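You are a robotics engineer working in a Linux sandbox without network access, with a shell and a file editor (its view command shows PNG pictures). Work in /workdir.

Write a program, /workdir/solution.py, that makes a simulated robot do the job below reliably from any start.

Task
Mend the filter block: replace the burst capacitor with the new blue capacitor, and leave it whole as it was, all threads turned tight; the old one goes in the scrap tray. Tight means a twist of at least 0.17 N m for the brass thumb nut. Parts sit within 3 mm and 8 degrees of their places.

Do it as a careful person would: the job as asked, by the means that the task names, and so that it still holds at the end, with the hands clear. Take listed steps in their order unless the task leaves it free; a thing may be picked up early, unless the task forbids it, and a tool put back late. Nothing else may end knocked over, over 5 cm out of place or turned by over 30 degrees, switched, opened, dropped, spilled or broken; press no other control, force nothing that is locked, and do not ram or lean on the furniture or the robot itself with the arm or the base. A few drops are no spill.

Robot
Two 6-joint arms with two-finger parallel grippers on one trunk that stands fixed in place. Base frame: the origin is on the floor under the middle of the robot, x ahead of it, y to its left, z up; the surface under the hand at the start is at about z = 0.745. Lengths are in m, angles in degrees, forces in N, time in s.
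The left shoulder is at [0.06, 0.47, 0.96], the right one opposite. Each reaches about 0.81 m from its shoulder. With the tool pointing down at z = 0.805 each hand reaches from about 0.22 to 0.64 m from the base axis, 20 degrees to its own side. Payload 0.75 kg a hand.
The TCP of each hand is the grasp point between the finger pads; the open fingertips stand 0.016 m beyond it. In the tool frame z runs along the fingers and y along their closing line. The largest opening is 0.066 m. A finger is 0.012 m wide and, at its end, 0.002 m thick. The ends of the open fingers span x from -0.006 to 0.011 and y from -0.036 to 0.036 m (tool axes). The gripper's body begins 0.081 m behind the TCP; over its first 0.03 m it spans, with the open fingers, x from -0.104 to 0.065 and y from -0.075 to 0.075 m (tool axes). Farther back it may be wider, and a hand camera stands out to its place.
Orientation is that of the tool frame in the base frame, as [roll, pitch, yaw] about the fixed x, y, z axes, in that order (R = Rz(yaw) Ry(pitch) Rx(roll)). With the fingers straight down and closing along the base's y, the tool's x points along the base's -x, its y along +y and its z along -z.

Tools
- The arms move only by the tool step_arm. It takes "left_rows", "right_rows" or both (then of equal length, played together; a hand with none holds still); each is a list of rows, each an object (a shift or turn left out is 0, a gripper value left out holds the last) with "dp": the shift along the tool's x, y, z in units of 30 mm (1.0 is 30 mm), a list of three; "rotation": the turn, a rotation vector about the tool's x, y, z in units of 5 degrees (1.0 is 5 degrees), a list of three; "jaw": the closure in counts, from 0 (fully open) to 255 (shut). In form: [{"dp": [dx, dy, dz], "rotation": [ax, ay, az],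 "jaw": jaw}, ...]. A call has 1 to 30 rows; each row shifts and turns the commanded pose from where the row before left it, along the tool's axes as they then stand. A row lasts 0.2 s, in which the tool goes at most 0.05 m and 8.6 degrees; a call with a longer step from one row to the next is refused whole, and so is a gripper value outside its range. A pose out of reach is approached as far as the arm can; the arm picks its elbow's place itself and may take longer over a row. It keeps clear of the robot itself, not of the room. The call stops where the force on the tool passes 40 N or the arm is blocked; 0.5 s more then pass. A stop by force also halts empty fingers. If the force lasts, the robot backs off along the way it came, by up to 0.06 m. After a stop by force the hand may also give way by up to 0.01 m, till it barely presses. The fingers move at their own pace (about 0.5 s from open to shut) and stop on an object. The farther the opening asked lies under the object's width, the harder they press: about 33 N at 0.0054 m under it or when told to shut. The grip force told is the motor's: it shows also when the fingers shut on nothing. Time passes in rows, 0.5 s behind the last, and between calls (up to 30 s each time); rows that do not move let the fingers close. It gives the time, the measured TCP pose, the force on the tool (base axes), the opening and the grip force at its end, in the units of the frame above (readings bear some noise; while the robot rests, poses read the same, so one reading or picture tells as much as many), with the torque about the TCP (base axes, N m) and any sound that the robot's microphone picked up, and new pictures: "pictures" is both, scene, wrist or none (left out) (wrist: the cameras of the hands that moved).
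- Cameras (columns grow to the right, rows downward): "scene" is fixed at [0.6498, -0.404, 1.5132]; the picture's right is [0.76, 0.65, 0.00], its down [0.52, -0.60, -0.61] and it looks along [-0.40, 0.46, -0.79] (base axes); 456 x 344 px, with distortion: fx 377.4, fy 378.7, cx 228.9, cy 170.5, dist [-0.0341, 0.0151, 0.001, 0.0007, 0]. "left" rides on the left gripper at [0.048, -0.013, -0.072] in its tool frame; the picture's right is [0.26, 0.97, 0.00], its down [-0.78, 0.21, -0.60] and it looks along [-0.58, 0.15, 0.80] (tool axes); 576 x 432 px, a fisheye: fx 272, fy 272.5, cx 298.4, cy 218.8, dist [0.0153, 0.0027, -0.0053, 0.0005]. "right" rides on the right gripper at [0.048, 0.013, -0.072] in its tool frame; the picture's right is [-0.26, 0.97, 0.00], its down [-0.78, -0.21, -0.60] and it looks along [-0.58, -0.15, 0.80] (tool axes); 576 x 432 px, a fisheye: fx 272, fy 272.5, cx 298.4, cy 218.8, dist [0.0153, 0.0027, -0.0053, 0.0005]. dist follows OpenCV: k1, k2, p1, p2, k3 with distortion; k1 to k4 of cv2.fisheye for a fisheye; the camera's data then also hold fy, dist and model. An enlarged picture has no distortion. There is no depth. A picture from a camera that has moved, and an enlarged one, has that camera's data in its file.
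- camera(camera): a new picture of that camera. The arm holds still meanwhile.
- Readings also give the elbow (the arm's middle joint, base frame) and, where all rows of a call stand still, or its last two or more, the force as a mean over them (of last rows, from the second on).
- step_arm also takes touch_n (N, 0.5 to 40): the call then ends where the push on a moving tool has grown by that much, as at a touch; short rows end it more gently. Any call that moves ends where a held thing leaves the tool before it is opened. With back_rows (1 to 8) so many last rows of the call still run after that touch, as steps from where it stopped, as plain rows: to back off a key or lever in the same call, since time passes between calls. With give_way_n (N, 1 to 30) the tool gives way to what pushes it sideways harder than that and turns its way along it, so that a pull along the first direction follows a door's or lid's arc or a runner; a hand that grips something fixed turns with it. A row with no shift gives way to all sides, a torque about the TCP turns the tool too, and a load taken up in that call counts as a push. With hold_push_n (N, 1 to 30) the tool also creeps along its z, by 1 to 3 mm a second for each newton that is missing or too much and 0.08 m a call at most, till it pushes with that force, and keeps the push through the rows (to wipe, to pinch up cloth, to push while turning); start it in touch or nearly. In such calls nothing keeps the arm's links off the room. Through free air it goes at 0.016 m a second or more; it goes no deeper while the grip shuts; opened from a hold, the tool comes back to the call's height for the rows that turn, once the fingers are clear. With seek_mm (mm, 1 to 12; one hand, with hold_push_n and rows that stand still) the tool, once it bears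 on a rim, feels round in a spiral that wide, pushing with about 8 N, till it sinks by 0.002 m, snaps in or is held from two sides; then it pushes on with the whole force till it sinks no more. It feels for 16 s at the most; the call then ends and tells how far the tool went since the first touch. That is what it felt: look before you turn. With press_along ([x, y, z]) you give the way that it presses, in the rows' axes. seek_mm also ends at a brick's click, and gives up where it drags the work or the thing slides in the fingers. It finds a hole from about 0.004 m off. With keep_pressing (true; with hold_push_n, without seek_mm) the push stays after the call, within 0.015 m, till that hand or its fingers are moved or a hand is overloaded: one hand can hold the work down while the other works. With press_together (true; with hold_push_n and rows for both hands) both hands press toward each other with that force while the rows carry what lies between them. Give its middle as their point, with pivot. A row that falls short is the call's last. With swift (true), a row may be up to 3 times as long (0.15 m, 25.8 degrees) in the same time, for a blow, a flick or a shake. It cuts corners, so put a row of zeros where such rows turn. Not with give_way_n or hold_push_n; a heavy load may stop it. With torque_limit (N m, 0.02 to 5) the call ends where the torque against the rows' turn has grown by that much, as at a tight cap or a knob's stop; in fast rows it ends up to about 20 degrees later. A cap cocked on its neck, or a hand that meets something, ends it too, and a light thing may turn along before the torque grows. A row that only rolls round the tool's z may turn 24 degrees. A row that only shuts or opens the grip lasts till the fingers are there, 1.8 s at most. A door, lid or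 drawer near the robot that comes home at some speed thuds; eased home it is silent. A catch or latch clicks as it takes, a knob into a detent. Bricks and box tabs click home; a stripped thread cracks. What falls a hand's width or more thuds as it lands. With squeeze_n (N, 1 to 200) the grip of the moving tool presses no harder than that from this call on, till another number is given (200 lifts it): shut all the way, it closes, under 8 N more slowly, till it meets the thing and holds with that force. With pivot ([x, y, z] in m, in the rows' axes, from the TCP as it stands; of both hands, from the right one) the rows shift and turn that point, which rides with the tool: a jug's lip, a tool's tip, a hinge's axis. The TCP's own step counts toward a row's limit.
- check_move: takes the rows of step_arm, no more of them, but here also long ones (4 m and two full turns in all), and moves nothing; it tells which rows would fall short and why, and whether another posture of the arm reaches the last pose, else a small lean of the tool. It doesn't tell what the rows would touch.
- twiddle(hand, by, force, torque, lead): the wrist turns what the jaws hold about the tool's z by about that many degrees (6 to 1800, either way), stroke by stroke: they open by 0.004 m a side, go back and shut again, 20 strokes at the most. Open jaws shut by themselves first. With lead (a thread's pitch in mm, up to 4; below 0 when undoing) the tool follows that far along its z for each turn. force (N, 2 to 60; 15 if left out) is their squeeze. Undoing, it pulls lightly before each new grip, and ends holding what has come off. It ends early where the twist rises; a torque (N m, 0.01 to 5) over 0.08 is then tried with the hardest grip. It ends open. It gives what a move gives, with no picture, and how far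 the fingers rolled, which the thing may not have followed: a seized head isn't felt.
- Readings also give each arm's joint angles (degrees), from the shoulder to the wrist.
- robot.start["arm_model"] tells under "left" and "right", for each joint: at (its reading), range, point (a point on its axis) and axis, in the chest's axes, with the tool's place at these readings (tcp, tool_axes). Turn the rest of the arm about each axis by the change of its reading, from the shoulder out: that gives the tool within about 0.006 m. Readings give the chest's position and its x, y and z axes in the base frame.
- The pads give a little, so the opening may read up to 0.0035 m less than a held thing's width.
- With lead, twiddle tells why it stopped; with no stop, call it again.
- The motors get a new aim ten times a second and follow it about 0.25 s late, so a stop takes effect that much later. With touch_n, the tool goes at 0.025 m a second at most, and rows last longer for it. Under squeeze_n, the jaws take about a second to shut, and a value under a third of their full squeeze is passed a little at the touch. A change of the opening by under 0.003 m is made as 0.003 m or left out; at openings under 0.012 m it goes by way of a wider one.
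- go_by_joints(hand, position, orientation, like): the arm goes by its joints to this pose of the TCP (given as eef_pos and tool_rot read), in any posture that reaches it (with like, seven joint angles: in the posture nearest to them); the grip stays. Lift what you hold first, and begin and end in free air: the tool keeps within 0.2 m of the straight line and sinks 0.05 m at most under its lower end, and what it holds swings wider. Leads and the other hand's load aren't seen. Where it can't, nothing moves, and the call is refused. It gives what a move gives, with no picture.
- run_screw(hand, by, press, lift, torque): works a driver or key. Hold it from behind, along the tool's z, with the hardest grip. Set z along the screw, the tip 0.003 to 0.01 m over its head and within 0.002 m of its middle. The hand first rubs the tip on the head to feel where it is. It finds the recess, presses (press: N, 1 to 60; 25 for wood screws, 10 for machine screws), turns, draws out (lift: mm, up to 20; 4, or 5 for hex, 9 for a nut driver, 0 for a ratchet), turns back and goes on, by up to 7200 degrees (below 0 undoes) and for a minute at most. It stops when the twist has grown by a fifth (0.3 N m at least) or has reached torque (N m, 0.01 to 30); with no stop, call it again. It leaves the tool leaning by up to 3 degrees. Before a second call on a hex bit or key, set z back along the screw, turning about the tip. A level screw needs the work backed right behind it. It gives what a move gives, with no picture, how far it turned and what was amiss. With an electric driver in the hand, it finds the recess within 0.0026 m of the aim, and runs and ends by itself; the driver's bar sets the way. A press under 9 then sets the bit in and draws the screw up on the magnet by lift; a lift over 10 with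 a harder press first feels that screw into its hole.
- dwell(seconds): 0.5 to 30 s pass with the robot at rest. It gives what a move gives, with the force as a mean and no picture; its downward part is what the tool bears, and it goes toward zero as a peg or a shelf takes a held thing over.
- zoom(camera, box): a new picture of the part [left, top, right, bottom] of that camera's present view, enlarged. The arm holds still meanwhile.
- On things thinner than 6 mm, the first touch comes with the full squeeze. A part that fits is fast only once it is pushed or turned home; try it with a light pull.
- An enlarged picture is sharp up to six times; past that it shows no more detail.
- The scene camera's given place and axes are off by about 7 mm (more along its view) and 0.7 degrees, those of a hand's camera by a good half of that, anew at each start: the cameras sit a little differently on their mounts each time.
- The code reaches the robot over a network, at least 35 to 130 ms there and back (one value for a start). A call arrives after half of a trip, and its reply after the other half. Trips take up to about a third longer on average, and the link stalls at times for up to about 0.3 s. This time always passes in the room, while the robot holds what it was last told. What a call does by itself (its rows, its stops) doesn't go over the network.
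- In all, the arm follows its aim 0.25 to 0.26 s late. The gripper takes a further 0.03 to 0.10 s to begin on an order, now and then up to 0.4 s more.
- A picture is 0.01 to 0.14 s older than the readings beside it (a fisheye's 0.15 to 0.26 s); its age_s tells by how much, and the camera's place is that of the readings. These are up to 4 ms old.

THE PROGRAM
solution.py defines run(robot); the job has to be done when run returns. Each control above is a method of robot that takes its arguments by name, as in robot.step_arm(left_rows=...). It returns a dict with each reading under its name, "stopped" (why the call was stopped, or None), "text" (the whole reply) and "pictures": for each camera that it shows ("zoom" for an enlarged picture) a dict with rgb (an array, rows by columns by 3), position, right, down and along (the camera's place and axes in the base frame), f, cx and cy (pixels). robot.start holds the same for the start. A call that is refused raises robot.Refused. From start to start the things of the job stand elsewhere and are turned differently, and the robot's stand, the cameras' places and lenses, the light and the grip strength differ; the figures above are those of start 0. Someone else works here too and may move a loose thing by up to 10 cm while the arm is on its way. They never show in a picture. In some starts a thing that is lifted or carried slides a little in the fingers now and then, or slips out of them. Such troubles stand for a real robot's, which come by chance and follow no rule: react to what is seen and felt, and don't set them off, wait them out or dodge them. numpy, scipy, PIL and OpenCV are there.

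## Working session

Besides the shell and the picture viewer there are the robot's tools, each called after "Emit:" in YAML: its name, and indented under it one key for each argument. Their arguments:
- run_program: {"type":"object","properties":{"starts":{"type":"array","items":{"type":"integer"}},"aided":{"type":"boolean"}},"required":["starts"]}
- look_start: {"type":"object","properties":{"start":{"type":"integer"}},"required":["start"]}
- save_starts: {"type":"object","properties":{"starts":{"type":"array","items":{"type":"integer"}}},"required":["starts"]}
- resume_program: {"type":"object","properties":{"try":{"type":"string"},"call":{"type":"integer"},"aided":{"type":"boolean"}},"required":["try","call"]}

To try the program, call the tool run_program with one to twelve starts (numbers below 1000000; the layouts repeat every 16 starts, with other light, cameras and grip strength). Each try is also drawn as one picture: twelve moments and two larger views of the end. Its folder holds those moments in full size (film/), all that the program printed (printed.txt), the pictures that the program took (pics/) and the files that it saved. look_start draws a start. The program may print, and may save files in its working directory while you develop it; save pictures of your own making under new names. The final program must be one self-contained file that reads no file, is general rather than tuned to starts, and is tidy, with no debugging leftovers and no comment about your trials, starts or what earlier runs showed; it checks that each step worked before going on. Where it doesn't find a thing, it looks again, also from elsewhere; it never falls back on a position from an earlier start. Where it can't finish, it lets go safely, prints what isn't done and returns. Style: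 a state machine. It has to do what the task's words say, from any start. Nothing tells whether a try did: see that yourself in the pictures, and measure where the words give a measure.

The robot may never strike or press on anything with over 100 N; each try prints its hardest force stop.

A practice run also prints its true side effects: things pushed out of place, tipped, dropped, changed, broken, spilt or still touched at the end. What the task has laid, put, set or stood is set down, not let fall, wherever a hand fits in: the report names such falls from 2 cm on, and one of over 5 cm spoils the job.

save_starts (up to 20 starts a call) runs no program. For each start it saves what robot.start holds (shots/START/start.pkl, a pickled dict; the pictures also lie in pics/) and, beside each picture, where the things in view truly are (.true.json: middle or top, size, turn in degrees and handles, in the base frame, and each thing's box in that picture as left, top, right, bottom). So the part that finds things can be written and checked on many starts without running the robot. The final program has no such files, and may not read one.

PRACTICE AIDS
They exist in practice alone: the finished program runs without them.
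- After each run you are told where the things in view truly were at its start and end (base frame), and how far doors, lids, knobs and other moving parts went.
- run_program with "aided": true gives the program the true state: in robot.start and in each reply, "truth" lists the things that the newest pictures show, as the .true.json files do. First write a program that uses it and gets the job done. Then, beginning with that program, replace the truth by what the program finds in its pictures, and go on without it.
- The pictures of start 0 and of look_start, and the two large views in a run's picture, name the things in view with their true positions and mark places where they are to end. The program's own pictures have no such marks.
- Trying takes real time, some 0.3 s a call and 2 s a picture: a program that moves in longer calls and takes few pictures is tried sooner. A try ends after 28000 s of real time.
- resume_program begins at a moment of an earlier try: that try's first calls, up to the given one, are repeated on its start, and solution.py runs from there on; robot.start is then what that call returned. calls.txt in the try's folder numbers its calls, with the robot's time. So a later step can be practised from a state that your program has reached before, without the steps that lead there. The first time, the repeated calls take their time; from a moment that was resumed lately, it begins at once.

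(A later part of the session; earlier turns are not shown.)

Emit:
run_program:
  starts: [16,18,19,21,23,27,28,31]
  aided: true

```text
start 16: the program ran to its end; ended at 765 s after 442 calls; force stops 0; side effects: none; picture: runs/043_start16/film.png
truly, at the start (base frame, m): grey filter cover middle [0.375, 0.03, 0.8], turned -90.0 degrees; blue capacitor middle [0.472, 0.245, 0.768], turned 171.0 degrees; brass thumb nut middle [0.375, 0.094, 0.823], turned -90.0 degrees; brass thumb nut middle [0.375, -0.034, 0.823], turned -90.0 degrees; scrap tray top [0.398, -0.195, 0.761], turned -90.0 degrees; scrap tray middle [0.398, -0.195, 0.769], turned -90.0 degrees; filter block middle [0.403, 0.03, 0.793], turned -90.0 degrees; filter board middle [0.388, 0.03, 0.761], turned -90.0 degrees; speaker plug middle [0.528, -0.17, 0.752], turned -177.0 degrees; dummy load middle [0.608, -0.09, 0.781], turned -90.0 degrees; speaker lead middle [0.574, -0.315, 0.748]
truly, at the end (base frame, m): grey filter cover middle [0.375, 0.03, 0.8], turned -90.0 degrees; blue capacitor middle [0.472, 0.245, 0.768], turned 171.0 degrees; brass thumb nut middle [0.375, 0.094, 0.829], turned -128.0 degrees; brass thumb nut middle [0.375, -0.034, 0.823], turned -90.0 degrees; scrap tray top [0.398, -0.195, 0.761], turned -90.0 degrees; scrap tray middle [0.398, -0.195, 0.769], turned -90.0 degrees; spare power valve middle [0.58, 0.42, 0.817], turned -90.0 degrees; spare rectifier valve middle [0.58, 0.36, 0.815], turned -90.0 degrees; glass fuse middle [0.537, 0.26, 0.779], turned -90.0 degrees; blackened fuse middle [0.537, 0.215, 0.779], turned -90.0 degrees; valve rack middle [0.565, 0.3, 0.756], turned -90.0 degrees; speaker lead middle [0.574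, -0.315, 0.748]; spare preamp valve middle [0.585, 0.245, 0.798], turned -90.0 degrees; speaker plug middle [0.528, -0.17, 0.752], turned -177.0 degrees; glass beaker middle [0.63, 0.505, 0.8], turned -90.0 degrees; filter block middle [0.403, 0.03, 0.793], turned -90.0 degrees
truly, parts that move: test button slides from 0 (shut) to 2 (open) mm: -0 at the start, -0 to -0 on the way, -0 at the end; valve type knob turns from -50 (shut) to 100 (open) degrees: -0 at the start, -0 to -0 on the way, -0 at the end; bench outlet switch turns from -12 (shut) to 12 (open) degrees: -12 at the start, -12 to -12 on the way, -12 at the end
turn_nut: neither hand can take the left nut where it has to go
turn_nut: neither hand can take the left nut where it has to go
turn_nut: neither hand can take the left nut where it has to go
turn_nut: neither hand can take the left nut where it has to go
seat_nut: the left nut is upside down

start 18: the program ran to its end; ended at 825 s after 499 calls; force stops 0; side effects: none; picture: runs/043_start18/film.png
truly, at the start (base frame, m): grey filter cover middle [0.375, 0.03, 0.8], turned -90.0 degrees; blue capacitor middle [0.387, 0.226, 0.768], turned -55.0 degrees; brass thumb nut middle [0.375, 0.094, 0.823], turned -90.0 degrees; brass thumb nut middle [0.375, -0.034, 0.823], turned -90.0 degrees; scrap tray top [0.398, -0.195, 0.761], turned -90.0 degrees; filter block middle [0.403, 0.03, 0.793], turned -90.0 degrees; scrap tray middle [0.398, -0.195, 0.769], turned -90.0 degrees; filter board middle [0.388, 0.03, 0.761], turned -90.0 degrees; speaker plug middle [0.528, -0.17, 0.752], turned -177.0 degrees; dummy load middle [0.607, -0.09, 0.781], turned -90.0 degrees; spare preamp valve middle [0.585, 0.245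, 0.798], turned -90.0 degrees; spare rectifier valve middle [0.58, 0.36, 0.815], turned -90.0 degrees; amplifier plug middle [0.705, 0.022, 0.793], turned -90.0 degrees; speaker lead middle [0.574, -0.315, 0.748]; valve rack middle [0.565, 0.3, 0.756], turned -90.0 degrees
truly, at the end (base frame, m): grey filter cover middle [0.375, 0.03, 0.8], turned -90.0 degrees; blue capacitor middle [0.387, 0.225, 0.768], turned -55.0 degrees; brass thumb nut middle [0.375, 0.094, 0.823], turned -90.0 degrees; brass thumb nut middle [0.374, -0.034, 0.829], turned 169.0 degrees; scrap tray top [0.398, -0.195, 0.761], turned -90.0 degrees; scrap tray middle [0.398, -0.195, 0.769], turned -90.0 degrees; spare rectifier valve middle [0.58, 0.36, 0.815], turned -90.0 degrees; glass fuse middle [0.537, 0.26, 0.779], turned -90.0 degrees; spare power valve middle [0.58, 0.42, 0.817], turned -90.0 degrees; valve rack middle [0.565, 0.3, 0.756], turned -90.0 degrees; spare preamp valve middle [0.585, 0.245, 0.798], turned -90.0 degrees; speaker lead middle [0.574, -0.315, 0.748]; speaker plug middle [0.528, -0.17, 0.752], turned -177.0 degrees; filter block middle [0.403, 0.03, 0.793], turned -90.0 degrees; glass beaker middle [0.63, 0.505, 0.8], turned -90.0 degrees; filter board middle [0.388, 0.03, 0.761], turned -90.0 degrees
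truly, parts that move: test button slides from 0 (shut) to 2 (open) mm: -0 at the start, -0 to -0 on the way, -0 at the end; valve type knob turns from -50 (shut) to 100 (open) degrees: -0 at the start, -0 to -0 on the way, -0 at the end; bench outlet switch turns from -12 (shut) to 12 (open) degrees: -12 at the start, -12 to -12 on the way, -12 at the end
turn_nut: the fingers met something beside the right nut
turn_nut: neither hand can take the right nut where it has to go
turn_nut: the fingers met something beside the right nut
turn_nut: neither hand can take the right nut where it has to go
seat_nut: the right nut is upside down
turn_nut: the fingers met something beside the right nut
turn_nut: the fingers met something beside the right nut
turn_nut: neither hand can take the right nut where it has to go

start 19: the program ran to its end; ended at 491 s after 296 calls; force stops 0; side effects: none; picture: runs/043_start19/film.png
truly, at the start (base frame, m): grey filter cover middle [0.425, 0.08, 0.8], turned -90.0 degrees; blue capacitor middle [0.344, 0.152, 0.768], turned -86.0 degrees; brass thumb nut middle [0.425, 0.144, 0.823], turned -90.0 degrees; brass thumb nut middle [0.425, 0.016, 0.823], turned -90.0 degrees; scrap tray top [0.448, -0.145, 0.761], turned -90.0 degrees; filter block middle [0.453, 0.08, 0.793], turned -90.0 degrees; scrap tray middle [0.448, -0.145, 0.769], turned -90.0 degrees; filter board middle [0.438, 0.08, 0.761], turned -90.0 degrees; spare preamp valve middle [0.635, 0.295, 0.798], turned -90.0 degrees; speaker plug middle [0.578, -0.12, 0.752], turned -177.0 degrees; spare rectifier valve middle [0.63, 0.41, 0.815], turned -90.0 degrees
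truly, at the end (base frame, m): grey filter cover middle [0.425, 0.08, 0.8], turned -90.0 degrees; blue capacitor middle [0.344, 0.152, 0.768], turned -86.0 degrees; brass thumb nut middle [0.425, 0.144, 0.829], turned 127.0 degrees; brass thumb nut middle [0.425, 0.016, 0.823], turned -90.0 degrees; scrap tray top [0.448, -0.145, 0.761], turned -90.0 degrees; glass fuse middle [0.587, 0.31, 0.779], turned -90.0 degrees; scrap tray middle [0.448, -0.145, 0.769], turned -90.0 degrees; spare rectifier valve middle [0.63, 0.41, 0.815], turned -90.0 degrees; spare power valve middle [0.63, 0.47, 0.817], turned -90.0 degrees; valve rack middle [0.615, 0.35, 0.756], turned -90.0 degrees; filter block middle [0.453, 0.08, 0.793], turned -90.0 degrees; filter board middle [0.438, 0.08, 0.761], turned -90.0 degrees; speaker lead middle [0.624, -0.265, 0.748]; rectifier retainer middle [0.673, -0.588, 0.857], turned to -0.0 degrees (shut 0.0, open 14.0)
truly, parts that move: test button slides from 0 (shut) to 2 (open) mm: -0 at the start, -0 to -0 on the way, -0 at the end; valve type knob turns from -50 (shut) to 100 (open) degrees: -0 at the start, -0 to -0 on the way, -0 at the end; bench outlet switch turns from -12 (shut) to 12 (open) degrees: -12 at the start, -12 to -12 on the way, -12 at the end; valve tester switch turns from -12 (shut) to 12 (open) degrees: -12 at the start, -12 to -12 on the way, -12 at the end; rectifier retainer turns from 0 (shut) to 14 (open) degrees: -0 at the start, -0 to -0 on the way, -0 at the end
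seat_nut: the left nut is upside down

start 21: the program ran to its end; ended at 1281 s after 768 calls; force stops 0; side effects: none; picture: runs/043_start21/film.png
truly, at the start (base frame, m): grey filter cover middle [0.375, 0.13, 0.8], turned -90.0 degrees; blue capacitor middle [0.339, 0.267, 0.768], turned 44.0 degrees; brass thumb nut middle [0.375, 0.194, 0.823], turned -90.0 degrees; brass thumb nut middle [0.375, 0.066, 0.823], turned -90.0 degrees; scrap tray top [0.398, -0.095, 0.761], turned -90.0 degrees; scrap tray middle [0.398, -0.095, 0.769], turned -90.0 degrees; filter block middle [0.403, 0.13, 0.793], turned -90.0 degrees; filter board middle [0.388, 0.13, 0.761], turned -90.0 degrees; speaker plug middle [0.528, -0.07, 0.752], turned -177.0 degrees; dummy load middle [0.608, 0.01, 0.781], turned -90.0 degrees; speaker lead middle [0.574, -0.215, 0.748]; spare preamp valve middle [0.585, 0.345, 0.798], turned -90.0 degrees; spare rectifier valve middle [0.58, 0.46, 0.815], turned -90.0 degrees; valve rack middle [0.565, 0.4, 0.756], turned -90.0 degrees; spare power valve middle [0.58, 0.52, 0.817], turned -90.0 degrees; amplifier plug middle [0.705, 0.122, 0.793], turned -90.0 degrees
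truly, at the end (base frame, m): grey filter cover middle [0.375, 0.13, 0.8], turned -90.0 degrees; blue capacitor middle [0.34, 0.267, 0.768], turned 44.0 degrees; brass thumb nut middle [0.375, 0.194, 0.823], turned -90.0 degrees; brass thumb nut middle [0.296, -0.023, 0.762], turned 126.0 degrees; scrap tray top [0.398, -0.095, 0.761], turned -90.0 degrees; filter block middle [0.403, 0.13, 0.793], turned -90.0 degrees; filter board middle [0.388, 0.13, 0.761], turned -90.0 degrees; spare preamp valve middle [0.585, 0.345, 0.798], turned -90.0 degrees; valve rack middle [0.565, 0.4, 0.756], turned -90.0 degrees; rectifier retainer middle [0.623, -0.537, 0.857], turned to -0.0 degrees (shut 0.0, open 14.0); scrap tray middle [0.398, -0.095, 0.769], turned -90.0 degrees; rectifier valve middle [0.637, -0.547, 0.833], turned -91.0 degrees; speaker lead middle [0.574, -0.215, 0.748]; left power valve retainer middle [0.622, -0.604, 0.857], turned to -0.0 degrees (shut 0.0, open 14.0); power valve middle [0.636, -0.613, 0.831], turned -91.0 degrees
truly, parts that move: test button slides from 0 (shut) to 2 (open) mm: -0 at the start, -0 to -0 on the way, -0 at the end; valve type knob turns from -50 (shut) to 100 (open) degrees: -0 at the start, -0 to -0 on the way, -0 at the end; bench outlet switch turns from -12 (shut) to 12 (open) degrees: -12 at the start, -12 to -12 on the way, -12 at the end; amplifier power switch turns from -18 (shut) to 18 (open) degrees: -18 at the start, -18 to -18 on the way, -18 at the end; valve tester switch turns from -12 (shut) to 12 (open) degrees: -12 at the start, -12 to -12 on the way, -12 at the end; rectifier retainer turns from 0 (shut) to 14 (open) degrees: -0 at the start, -0 to -0 on the way, -0 at the end; left power valve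 retainer turns from 0 (shut) to 14 (open) degrees: -0 at the start, -0 to -0 on the way, -0 at the end
turn_nut: neither hand can take the right nut where it has to go
turn_nut: the right nut is not in the fingers
turn_nut: the right nut is not in the fingers
seat_nut: the right nut is upside down
turn_nut: the left hand was stopped: stopped in row 5 (left hand): the held thing left the tool; the commanded pose is now the measured one
turn_nut: the fingers did not close on the right nut
turn_nut: the left hand was stopped: stopped in row 5 (left hand): the held thing left the tool; the commanded pose is now the measured one
turn_nut: neither hand can take the right nut where it has to go
turn_nut: the fingers met something beside the right nut
Not done: the burst capacitor is not in the scrap tray
Not done: the right nut is not tight

start 23: the program ran to its end; ended at 1431 s after 846 calls; force stops 0; side effects: none; picture: runs/043_start23/film.png
truly, at the start (base frame, m): grey filter cover middle [0.375, -0.02, 0.8], turned -90.0 degrees; blue capacitor middle [0.356, 0.11, 0.768], turned 76.0 degrees; brass thumb nut middle [0.375, 0.044, 0.823], turned -90.0 degrees; brass thumb nut middle [0.375, -0.084, 0.823], turned -90.0 degrees; scrap tray top [0.398, -0.245, 0.761], turned -90.0 degrees; filter block middle [0.403, -0.02, 0.793], turned -90.0 degrees; filter board middle [0.388, -0.02, 0.761], turned -90.0 degrees; spare preamp valve middle [0.585, 0.195, 0.798], turned -90.0 degrees; scrap tray middle [0.398, -0.245, 0.769], turned -90.0 degrees; spare rectifier valve middle [0.58, 0.31, 0.815], turned -90.0 degrees; valve rack middle [0.565, 0.25, 0.756], turned -90.0 degrees; speaker plug middle [0.528, -0.22, 0.752], turned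 -177.0 degrees; test button middle [0.717, 0.155, 0.822], slid to -0.0 (shut 0.0, open 0.002); dummy load middle [0.607, -0.14, 0.781], turned -90.0 degrees; bench outlet switch middle [0.709, 0.05, 0.784], turned to -12.0 degrees (shut -12.0, open 12.0); amplifier plug middle [0.705, -0.028, 0.793], turned -90.0 degrees
truly, at the end (base frame, m): grey filter cover middle [0.375, -0.02, 0.8], turned -90.0 degrees; blue capacitor middle [0.356, 0.11, 0.768], turned 76.0 degrees; brass thumb nut middle [0.375, 0.044, 0.823], turned -90.0 degrees; brass thumb nut middle [0.375, -0.084, 0.829], turned 123.0 degrees; scrap tray top [0.398, -0.245, 0.761], turned -90.0 degrees; scrap tray middle [0.398, -0.245, 0.769], turned -90.0 degrees; spare power valve middle [0.58, 0.37, 0.817], turned -90.0 degrees; spare rectifier valve middle [0.58, 0.31, 0.815], turned -90.0 degrees; glass fuse middle [0.537, 0.21, 0.779], turned -90.0 degrees; speaker plug middle [0.528, -0.22, 0.752], turned -177.0 degrees; speaker lead middle [0.574, -0.365, 0.748]; valve rack middle [0.565, 0.25, 0.756], turned -90.0 degrees; blackened fuse middle [0.537, 0.165, 0.779], turned -90.0 degrees; spare preamp valve middle [0.585, 0.195, 0.798], turned -90.0 degrees; amplifier cord middle [0.661, -0.378, 0.768]; filter block middle [0.403, -0.02, 0.793], turned -90.0 degrees
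truly, parts that move: test button slides from 0 (shut) to 2 (open) mm: -0 at the start, -0 to -0 on the way, -0 at the end; bench outlet switch turns from -12 (shut) to 12 (open) degrees: -12 at the start, -12 to -12 on the way, -12 at the end; valve type knob turns from -50 (shut) to 100 (open) degrees: -0 at the start, -0 to -0 on the way, -0 at the end; valve tester switch turns from -12 (shut) to 12 (open) degrees: -12 at the start, -12 to -12 on the way, -12 at the end
turn_nut: the right hand was stopped: stopped in row 3 (right hand): the held thing left the tool; the commanded pose is now the measured one
turn_nut: neither hand can take the right nut where it has to go
turn_nut: neither hand can take the right nut where it has to go
turn_nut: neither hand can take the right nut where it has to go
turn_nut: neither hand can take the right nut where it has to go
turn_nut: the fingers met something beside the right nut
turn_nut: the fingers met something beside the right nut
seat_nut: neither hand can take the right nut where it has to go

start 27: the program ran to its end; ended at 517 s after 247 calls; force stops 0; side effects: none; picture: runs/043_start27/film.png
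truly, at the start (base frame, m): grey filter cover middle [0.375, 0.08, 0.8], turned -90.0 degrees; blue capacitor middle [0.294, 0.128, 0.768], turned 177.0 degrees; brass thumb nut middle [0.375, 0.144, 0.823], turned -90.0 degrees; brass thumb nut middle [0.375, 0.016, 0.823], turned -90.0 degrees; scrap tray top [0.398, -0.145, 0.761], turned -90.0 degrees; scrap tray middle [0.398, -0.145, 0.769], turned -90.0 degrees; filter block middle [0.403, 0.08, 0.793], turned -90.0 degrees; filter board middle [0.388, 0.08, 0.761], turned -90.0 degrees; speaker plug middle [0.528, -0.12, 0.752], turned -177.0 degrees; spare preamp valve middle [0.585, 0.295, 0.798], turned -90.0 degrees; dummy load middle [0.608, -0.04, 0.781], turned -90.0 degrees; speaker lead middle [0.574, -0.265, 0.748]; spare rectifier valve middle [0.58, 0.41, 0.815], turned -90.0 degrees; valve rack middle [0.565, 0.35, 0.756], turned -90.0 degrees; test button middle [0.717, 0.255, 0.822], slid to -0.0 (shut 0.0, open 0.002); amplifier cord middle [0.661, -0.278, 0.768]
truly, at the end (base frame, m): grey filter cover middle [0.375, 0.079, 0.8], turned -90.0 degrees; blue capacitor middle [0.294, 0.128, 0.768], turned 177.0 degrees; brass thumb nut middle [0.375, 0.143, 0.823], turned -90.0 degrees; brass thumb nut middle [0.304, 0.284, 0.762], turned 180.0 degrees; scrap tray top [0.398, -0.145, 0.761], turned -90.0 degrees; glass fuse middle [0.537, 0.31, 0.779], turned -90.0 degrees; scrap tray middle [0.398, -0.145, 0.769], turned -90.0 degrees; spare rectifier valve middle [0.58, 0.41, 0.815], turned -90.0 degrees; blackened fuse middle [0.537, 0.265, 0.779], turned -90.0 degrees; spare power valve middle [0.58, 0.47, 0.817], turned -90.0 degrees; valve rack middle [0.565, 0.35, 0.756],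 turned -90.0 degrees; spare preamp valve middle [0.585, 0.295, 0.798], turned -90.0 degrees; speaker lead middle [0.574, -0.265, 0.748]; filter block middle [0.403, 0.079, 0.793], turned -90.0 degrees; filter board middle [0.388, 0.08, 0.761], turned -90.0 degrees; rectifier retainer middle [0.623, -0.587, 0.857], turned to -0.0 degrees (shut 0.0, open 14.0)
truly, parts that move: test button slides from 0 (shut) to 2 (open) mm: -0 at the start, -0 to -0 on the way, -0 at the end; bench outlet switch turns from -12 (shut) to 12 (open) degrees: -12 at the start, -12 to -12 on the way, -12 at the end; valve type knob turns from -50 (shut) to 100 (open) degrees: -0 at the start, -0 to -0 on the way, -0 at the end; valve tester switch turns from -12 (shut) to 12 (open) degrees: -12 at the start, -12 to -12 on the way, -12 at the end; rectifier retainer turns from 0 (shut) to 14 (open) degrees: -0 at the start, -0 to -0 on the way, -0 at the end
turn_nut: neither hand can take the right nut where it has to go
turn_nut: neither hand can take the right nut where it has to go
turn_nut: neither hand can take the right nut where it has to go
turn_nut: neither hand can take the right nut where it has to go
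turn_nut: neither hand can take the right nut where it has to go
turn_nut: the right nut is not in the fingers
turn_nut: the right nut is not in the fingers
turn_nut: neither hand can take the right nut where it has to go
Not done: the burst capacitor is not in the scrap tray
Not done: the right nut is not tight

start 28: the program ran to its end; ended at 332 s after 191 calls; force stops 0; side effects: none; picture: runs/043_start28/film.png
truly, at the start (base frame, m): grey filter cover middle [0.375, -0.02, 0.8], turned -90.0 degrees; blue capacitor middle [0.339, 0.173, 0.768], turned 1.0 degrees; brass thumb nut middle [0.375, 0.044, 0.823], turned -90.0 degrees; brass thumb nut middle [0.375, -0.084, 0.823], turned -90.0 degrees; scrap tray top [0.398, -0.245, 0.761], turned -90.0 degrees; filter block middle [0.403, -0.02, 0.793], turned -90.0 degrees; filter board middle [0.388, -0.02, 0.761], turned -90.0 degrees; scrap tray middle [0.398, -0.245, 0.769], turned -90.0 degrees; spare preamp valve middle [0.585, 0.195, 0.798], turned -90.0 degrees; valve rack middle [0.565, 0.25, 0.756], turned -90.0 degrees; spare rectifier valve middle [0.58, 0.31, 0.815], turned -90.0 degrees; speaker plug middle [0.528, -0.22, 0.752], turned -177.0 degrees; dummy load middle [0.607, -0.14, 0.781], turned -90.0 degrees; spare power valve middle [0.58, 0.37, 0.817], turned -90.0 degrees; test button middle [0.717, 0.155, 0.822], slid to -0.0 (shut 0.0, open 0.002); bench outlet switch middle [0.709, 0.05, 0.784], turned to -12.0 degrees (shut -12.0, open 12.0)
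truly, at the end (base frame, m): grey filter cover middle [0.375, -0.02, 0.8], turned -90.0 degrees; blue capacitor middle [0.339, 0.173, 0.768], turned 1.0 degrees; brass thumb nut middle [0.375, 0.044, 0.823], turned -90.0 degrees; brass thumb nut middle [0.375, -0.084, 0.829], turned 76.0 degrees; scrap tray top [0.398, -0.245, 0.761], turned -90.0 degrees; scrap tray middle [0.398, -0.245, 0.769], turned -90.0 degrees; spare power valve middle [0.58, 0.37, 0.817], turned -90.0 degrees; spare rectifier valve middle [0.58, 0.31, 0.815], turned -90.0 degrees; speaker plug middle [0.528, -0.22, 0.752], turned -177.0 degrees; glass fuse middle [0.537, 0.21, 0.779], turned -90.0 degrees; speaker lead middle [0.574, -0.365, 0.748]; valve rack middle [0.565, 0.25, 0.756], turned -90.0 degrees; glass beaker middle [0.63, 0.455, 0.8], turned -90.0 degrees; filter block middle [0.403, -0.02, 0.793], turned -90.0 degrees; filter board middle [0.388, -0.02, 0.761], turned -90.0 degrees; amplifier cord middle [0.661, -0.378, 0.768]
truly, parts that move: test button slides from 0 (shut) to 2 (open) mm: -0 at the start, -0 to -0 on the way, -0 at the end; bench outlet switch turns from -12 (shut) to 12 (open) degrees: -12 at the start, -12 to -12 on the way, -12 at the end; valve type knob turns from -50 (shut) to 100 (open) degrees: -0 at the start, -0 to -0 on the way, -0 at the end; valve tester switch turns from -12 (shut) to 12 (open) degrees: -12 at the start, -12 to -12 on the way, -12 at the end
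seat_nut: neither hand can take the right nut where it has to go

start 31: the program ran to its end; ended at 1102 s after 696 calls; force stops 0; side effects: none; picture: runs/043_start31/film.png
truly, at the start (base frame, m): grey filter cover middle [0.325, 0.03, 0.8], turned -90.0 degrees; blue capacitor middle [0.399, 0.248, 0.768], turned -138.0 degrees; brass thumb nut middle [0.325, 0.094, 0.823], turned -90.0 degrees; brass thumb nut middle [0.325, -0.034, 0.823], turned -90.0 degrees; scrap tray top [0.348, -0.195, 0.761], turned -90.0 degrees; filter block middle [0.353, 0.03, 0.793], turned -90.0 degrees; scrap tray middle [0.348, -0.195, 0.769], turned -90.0 degrees; filter board middle [0.338, 0.03, 0.761], turned -90.0 degrees; speaker plug middle [0.478, -0.17, 0.752], turned -177.0 degrees; dummy load middle [0.557, -0.09, 0.781], turned -90.0 degrees; spare preamp valve middle [0.535, 0.245, 0.798], turned -90.0 degrees; spare rectifier valve middle [0.53, 0.36, 0.815], turned -90.0 degrees; valve rack middle [0.515, 0.3, 0.756], turned -90.0 degrees; amplifier plug middle [0.655, 0.022, 0.793], turned -90.0 degrees; speaker lead middle [0.524, -0.315, 0.748]; test button middle [0.667, 0.205, 0.822], slid to -0.0 (shut 0.0, open 0.002)
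truly, at the end (base frame, m): grey filter cover middle [0.325, 0.029, 0.8], turned -90.0 degrees; blue capacitor middle [0.399, 0.248, 0.768], turned -138.0 degrees; brass thumb nut middle [0.325, 0.093, 0.823], turned -90.0 degrees; brass thumb nut middle [0.243, 0.038, 0.762], turned -11.0 degrees; scrap tray top [0.348, -0.201, 0.761], turned -90.0 degrees; spare rectifier valve middle [0.53, 0.36, 0.815], turned -90.0 degrees; spare power valve middle [0.53, 0.42, 0.817], turned -90.0 degrees; scrap tray middle [0.348, -0.201, 0.769], turned -90.0 degrees; valve rack middle [0.515, 0.3, 0.756], turned -90.0 degrees; speaker lead middle [0.524, -0.315, 0.748]; speaker plug middle [0.478, -0.17, 0.752], turned -177.0 degrees; amplifier cord middle [0.611, -0.328, 0.768]; filter block middle [0.353, 0.029, 0.793], turned -90.0 degrees; insulated screwdriver middle [0.678, -0.485, 0.755], turned 103.0 degrees; filter board middle [0.338, 0.03, 0.761], turned -90.0 degrees; left power valve retainer middle [0.572, -0.704, 0.857], turned to -0.0 degrees (shut 0.0, open 14.0)
truly, parts that move: test button slides from 0 (shut) to 2 (open) mm: -0 at the start, -0 to -0 on the way, -0 at the end; valve type knob turns from -50 (shut) to 100 (open) degrees: -0 at the start, -0 to -0 on the way, -0 at the end; valve tester switch turns from -12 (shut) to 12 (open) degrees: -12 at the start, -12 to -12 on the way, -12 at the end; bench outlet switch turns from -12 (shut) to 12 (open) degrees: -12 at the start, -12 to -12 on the way, -12 at the end; left power valve retainer turns from 0 (shut) to 14 (open) degrees: -0 at the start, -0 to -0 on the way, -0 at the end
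put_aside: the right hand was stopped: stopped in row 1 (right hand): the held thing left the tool; the commanded pose is now the measured one
turn_nut: neither hand can take the right nut where it has to go
turn_nut: the left hand was stopped: stopped in row 7 (left hand): the held thing left the tool; the commanded pose is now the measured one
turn_nut: neither hand can take the right nut where it has to go
turn_nut: the right nut is not in the fingers
turn_nut: the right nut is not in the fingers
turn_nut: the fingers met something beside the right nut
turn_nut: the fingers met something beside the right nut
turn_nut: the right nut is not in the fingers
Not done: the burst capacitor is not in the scrap tray
Not done: the right nut is not tight
```

```bash
cd /workdir; ls; wc -l src/*.py; python3 dev/sum.py 043
```

```text
dev
pics
runs
shots
solution.py
src
start0
  126 src/10_geometry.py
  307 src/20_pictures.py
  281 src/30_parts.py
  290 src/40_arm.py
  398 src/50_bench.py
  323 src/60_job.py
 1725 total
043_start16 t=765 real 1855 cpu 116 gr0 un8 pa54 tn63 r87 tn93 r116 tn122 r145 tn151 r171 tn177 sn247 r304 tn306 sn376 f439
   
   !! t=171 turn_nut: neither hand can take the left nut where it has to go
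   
   !! t=232 turn_nut: neither hand can take the left nut where it has to go
   
   !! t=292 turn_nut: neither hand can take the left nut where it has to go
   
   !! t=353 turn_nut: neither hand can take the left nut where it has to go
   unseen:#273 seek@302(8s) 
   !! t=568 seat_nut: the left nut is upside down
   
   !! t=759 threaded at <brass t [0, 64, 11] -128.0 0> <brass t [0, -64, 5] -90.0 0>
  
043_start18 t=825 real 2115 cpu 120 gr0 un8 pa51 tn59 r100 tn101 r101 tn106 r139 tn140 r140 tn145 sn218 r273 tn275 r325 tn328 r362 tn363 r363 tn367 sn429 f496
   
   !! t=182 turn_nut: the fingers met something beside the right nut
   
   !! t=182 turn_nut: neither hand can take the right nut where it has to go
   
   !! t=256 turn_nut: the fingers met something beside the right nut
   
   !! t=256 turn_nut: neither hand can take the right nut where it has to go
   unseen:#214 
   !! t=479 seat_nut: the right nut is upside down
   
   !! t=564 turn_nut: the fingers met something beside the right nut
   
   !! t=615 turn_nut: the fingers met something beside the right nut
   
   !! t=615 turn_nut: neither hand can take the right nut where it has to go
   unseen:#453 
   !! t=820 threaded at <brass t [0, 64, 5] -90.0 0> <brass t [-1, -64, 11] 169.0 0>
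  
043_start19 t=491 real 1218 cpu 51 gr0 un11 pa51 tn60 sn102 r161 tn163 sn243 f293
   
   !! t=278 seat_nut: the left nut is upside down
   
   !! t=486 threaded at <brass t [0, 64, 11] 127.0 0> <brass t [0, -64, 5] -90.0 0>
  
043_start21 t=1281 real 2926 cpu 148 gr0 un8 pa52 tn61 r172 tn179 r317 tn322 r361 tn366 sn516 r573 tn575 r601 tn606 r699 tn704 r722 tn725 r725 tn728 gu763 f766
   
   !! t=300 turn_nut: neither hand can take the right nut where it has to go
   
   !! t=536 turn_nut: the right nut is not in the fingers
   
   !! t=607 turn_nut: the right nut is not in the fingers
   
   !! t=943 seat_nut: the right nut is upside down
   STOP@601 
   !! t=996 turn_nut: the left hand was stopped: stopped in row 5 (left hand): the held thing left the tool; the commanded pose is now the measured one
   
   !! t=1153 turn_nut: the fingers did not close on the right nut
   STOP@722 
   !! t=1201 turn_nut: the left hand was stopped: stopped in row 5 (left hand): the held thing left the tool; the commanded pose is now the measured one
   
   !! t=1205 turn_nut: neither hand can take the right nut where it has to go
   
   !! t=1267 turn_nut: the fingers met something beside the right nut
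   
   !! t=1274 Not done: the burst capacitor is not in the scrap tray
   
   !! t=1274 Not done: the right nut is not tight
  
043_start23 t=1431 real 3343 cpu 166 gr0 un9 pa50 tn59 r119 tn123 r263 tn269 r386 tn391 r520 tn525 r639 tn644 r687 tn690 r740 tn743 sn786 r786 sn792 f843
   STOP@119 
   !! t=231 turn_nut: the right hand was stopped: stopped in row 3 (right hand): the held thing left the tool; the commanded pose is now the measured one
   
   !! t=471 turn_nut: neither hand can take the right nut where it has to go
   
   !! t=664 turn_nut: neither hand can take the right nut where it has to go
   
   !! t=867 turn_nut: neither hand can take the right nut where it has to go
   
   !! t=1065 turn_nut: neither hand can take the right nut where it has to go
   
   !! t=1151 turn_nut: the fingers met something beside the right nut
   F13@707:enclose F14@708:enclose 
   !! t=1251 turn_nut: the fingers met something beside the right nut
   
   !! t=1328 seat_nut: neither hand can take the right nut where it has to go
   unseen:#808 
   !! t=1426 threaded at <brass t [0, 64, 5] -90.0 0> <brass t [0, -64, 11] 123.0 0>
  
043_start27 t=517 real 1338 cpu 124 gr0 un9 pa48 tn56 r80 tn84 r106 tn110 r140 tn144 r164 tn168 r188 tn192 r201 tn205 r214 tn218 gu243 f244
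   
   !! t=169 turn_nut: neither hand can take the right nut where it has to go
   
   !! t=224 turn_nut: neither hand can take the right nut where it has to go
   
   !! t=288 turn_nut: neither hand can take the right nut where it has to go
   
   !! t=343 turn_nut: neither hand can take the right nut where it has to go
   
   !! t=398 turn_nut: neither hand can take the right nut where it has to go
   STOP@201 
   !! t=432 turn_nut: the right nut is not in the fingers
   STOP@214 
   !! t=453 turn_nut: the right nut is not in the fingers
   
   !! t=496 turn_nut: neither hand can take the right nut where it has to go
   
   !! t=496 Not done: the burst capacitor is not in the scrap tray
   
   !! t=496 Not done: the right nut is not tight
  
043_start28 t=332 real 836 cpu 39 gr0 un8 pa52 tn61 sn118 r118 sn124 f188
   unseen:#114 
   !! t=214 seat_nut: neither hand can take the right nut where it has to go
   unseen:#142 seek@183(12s) 
   !! t=327 threaded at <brass t [0, 64, 5] -90.0 0> <brass t [0, -64, 11] 76.0 0>
  
043_start31 t=1102 real 2824 cpu 164 gr0 un8 pa50 r52 pa58 tn79 r223 tn228 r268 tn271 r381 tn386 r478 tn482 r553 tn557 r605 tn608 r644 tn645 gu692 f694
   STOP@52 
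   !! t=111 put_aside: the right hand was stopped: stopped in row 1 (right hand): the held thing left the tool; the commanded pose is now the measured one
   
   !! t=382 turn_nut: neither hand can take the right nut where it has to go
   STOP@268 
   !! t=457 turn_nut: the left hand was stopped: stopped in row 7 (left hand): the held thing left the tool; the commanded pose is now the measured one
   
   !! t=620 turn_nut: neither hand can take the right nut where it has to go
   STOP@478 
   !! t=758 turn_nut: the right nut is not in the fingers
   STOP@553 
   !! t=874 turn_nut: the right nut is not in the fingers
   
   !! t=949 turn_nut: the fingers met something beside the right nut
   
   !! t=1006 turn_nut: the fingers met something beside the right nut
   STOP@692 
   !! t=1092 turn_nut: the right nut is not in the fingers
   
   !! t=1098 Not done: the burst capacitor is not in the scrap tray
   
   !! t=1098 Not done: the right nut is not tight
  
```

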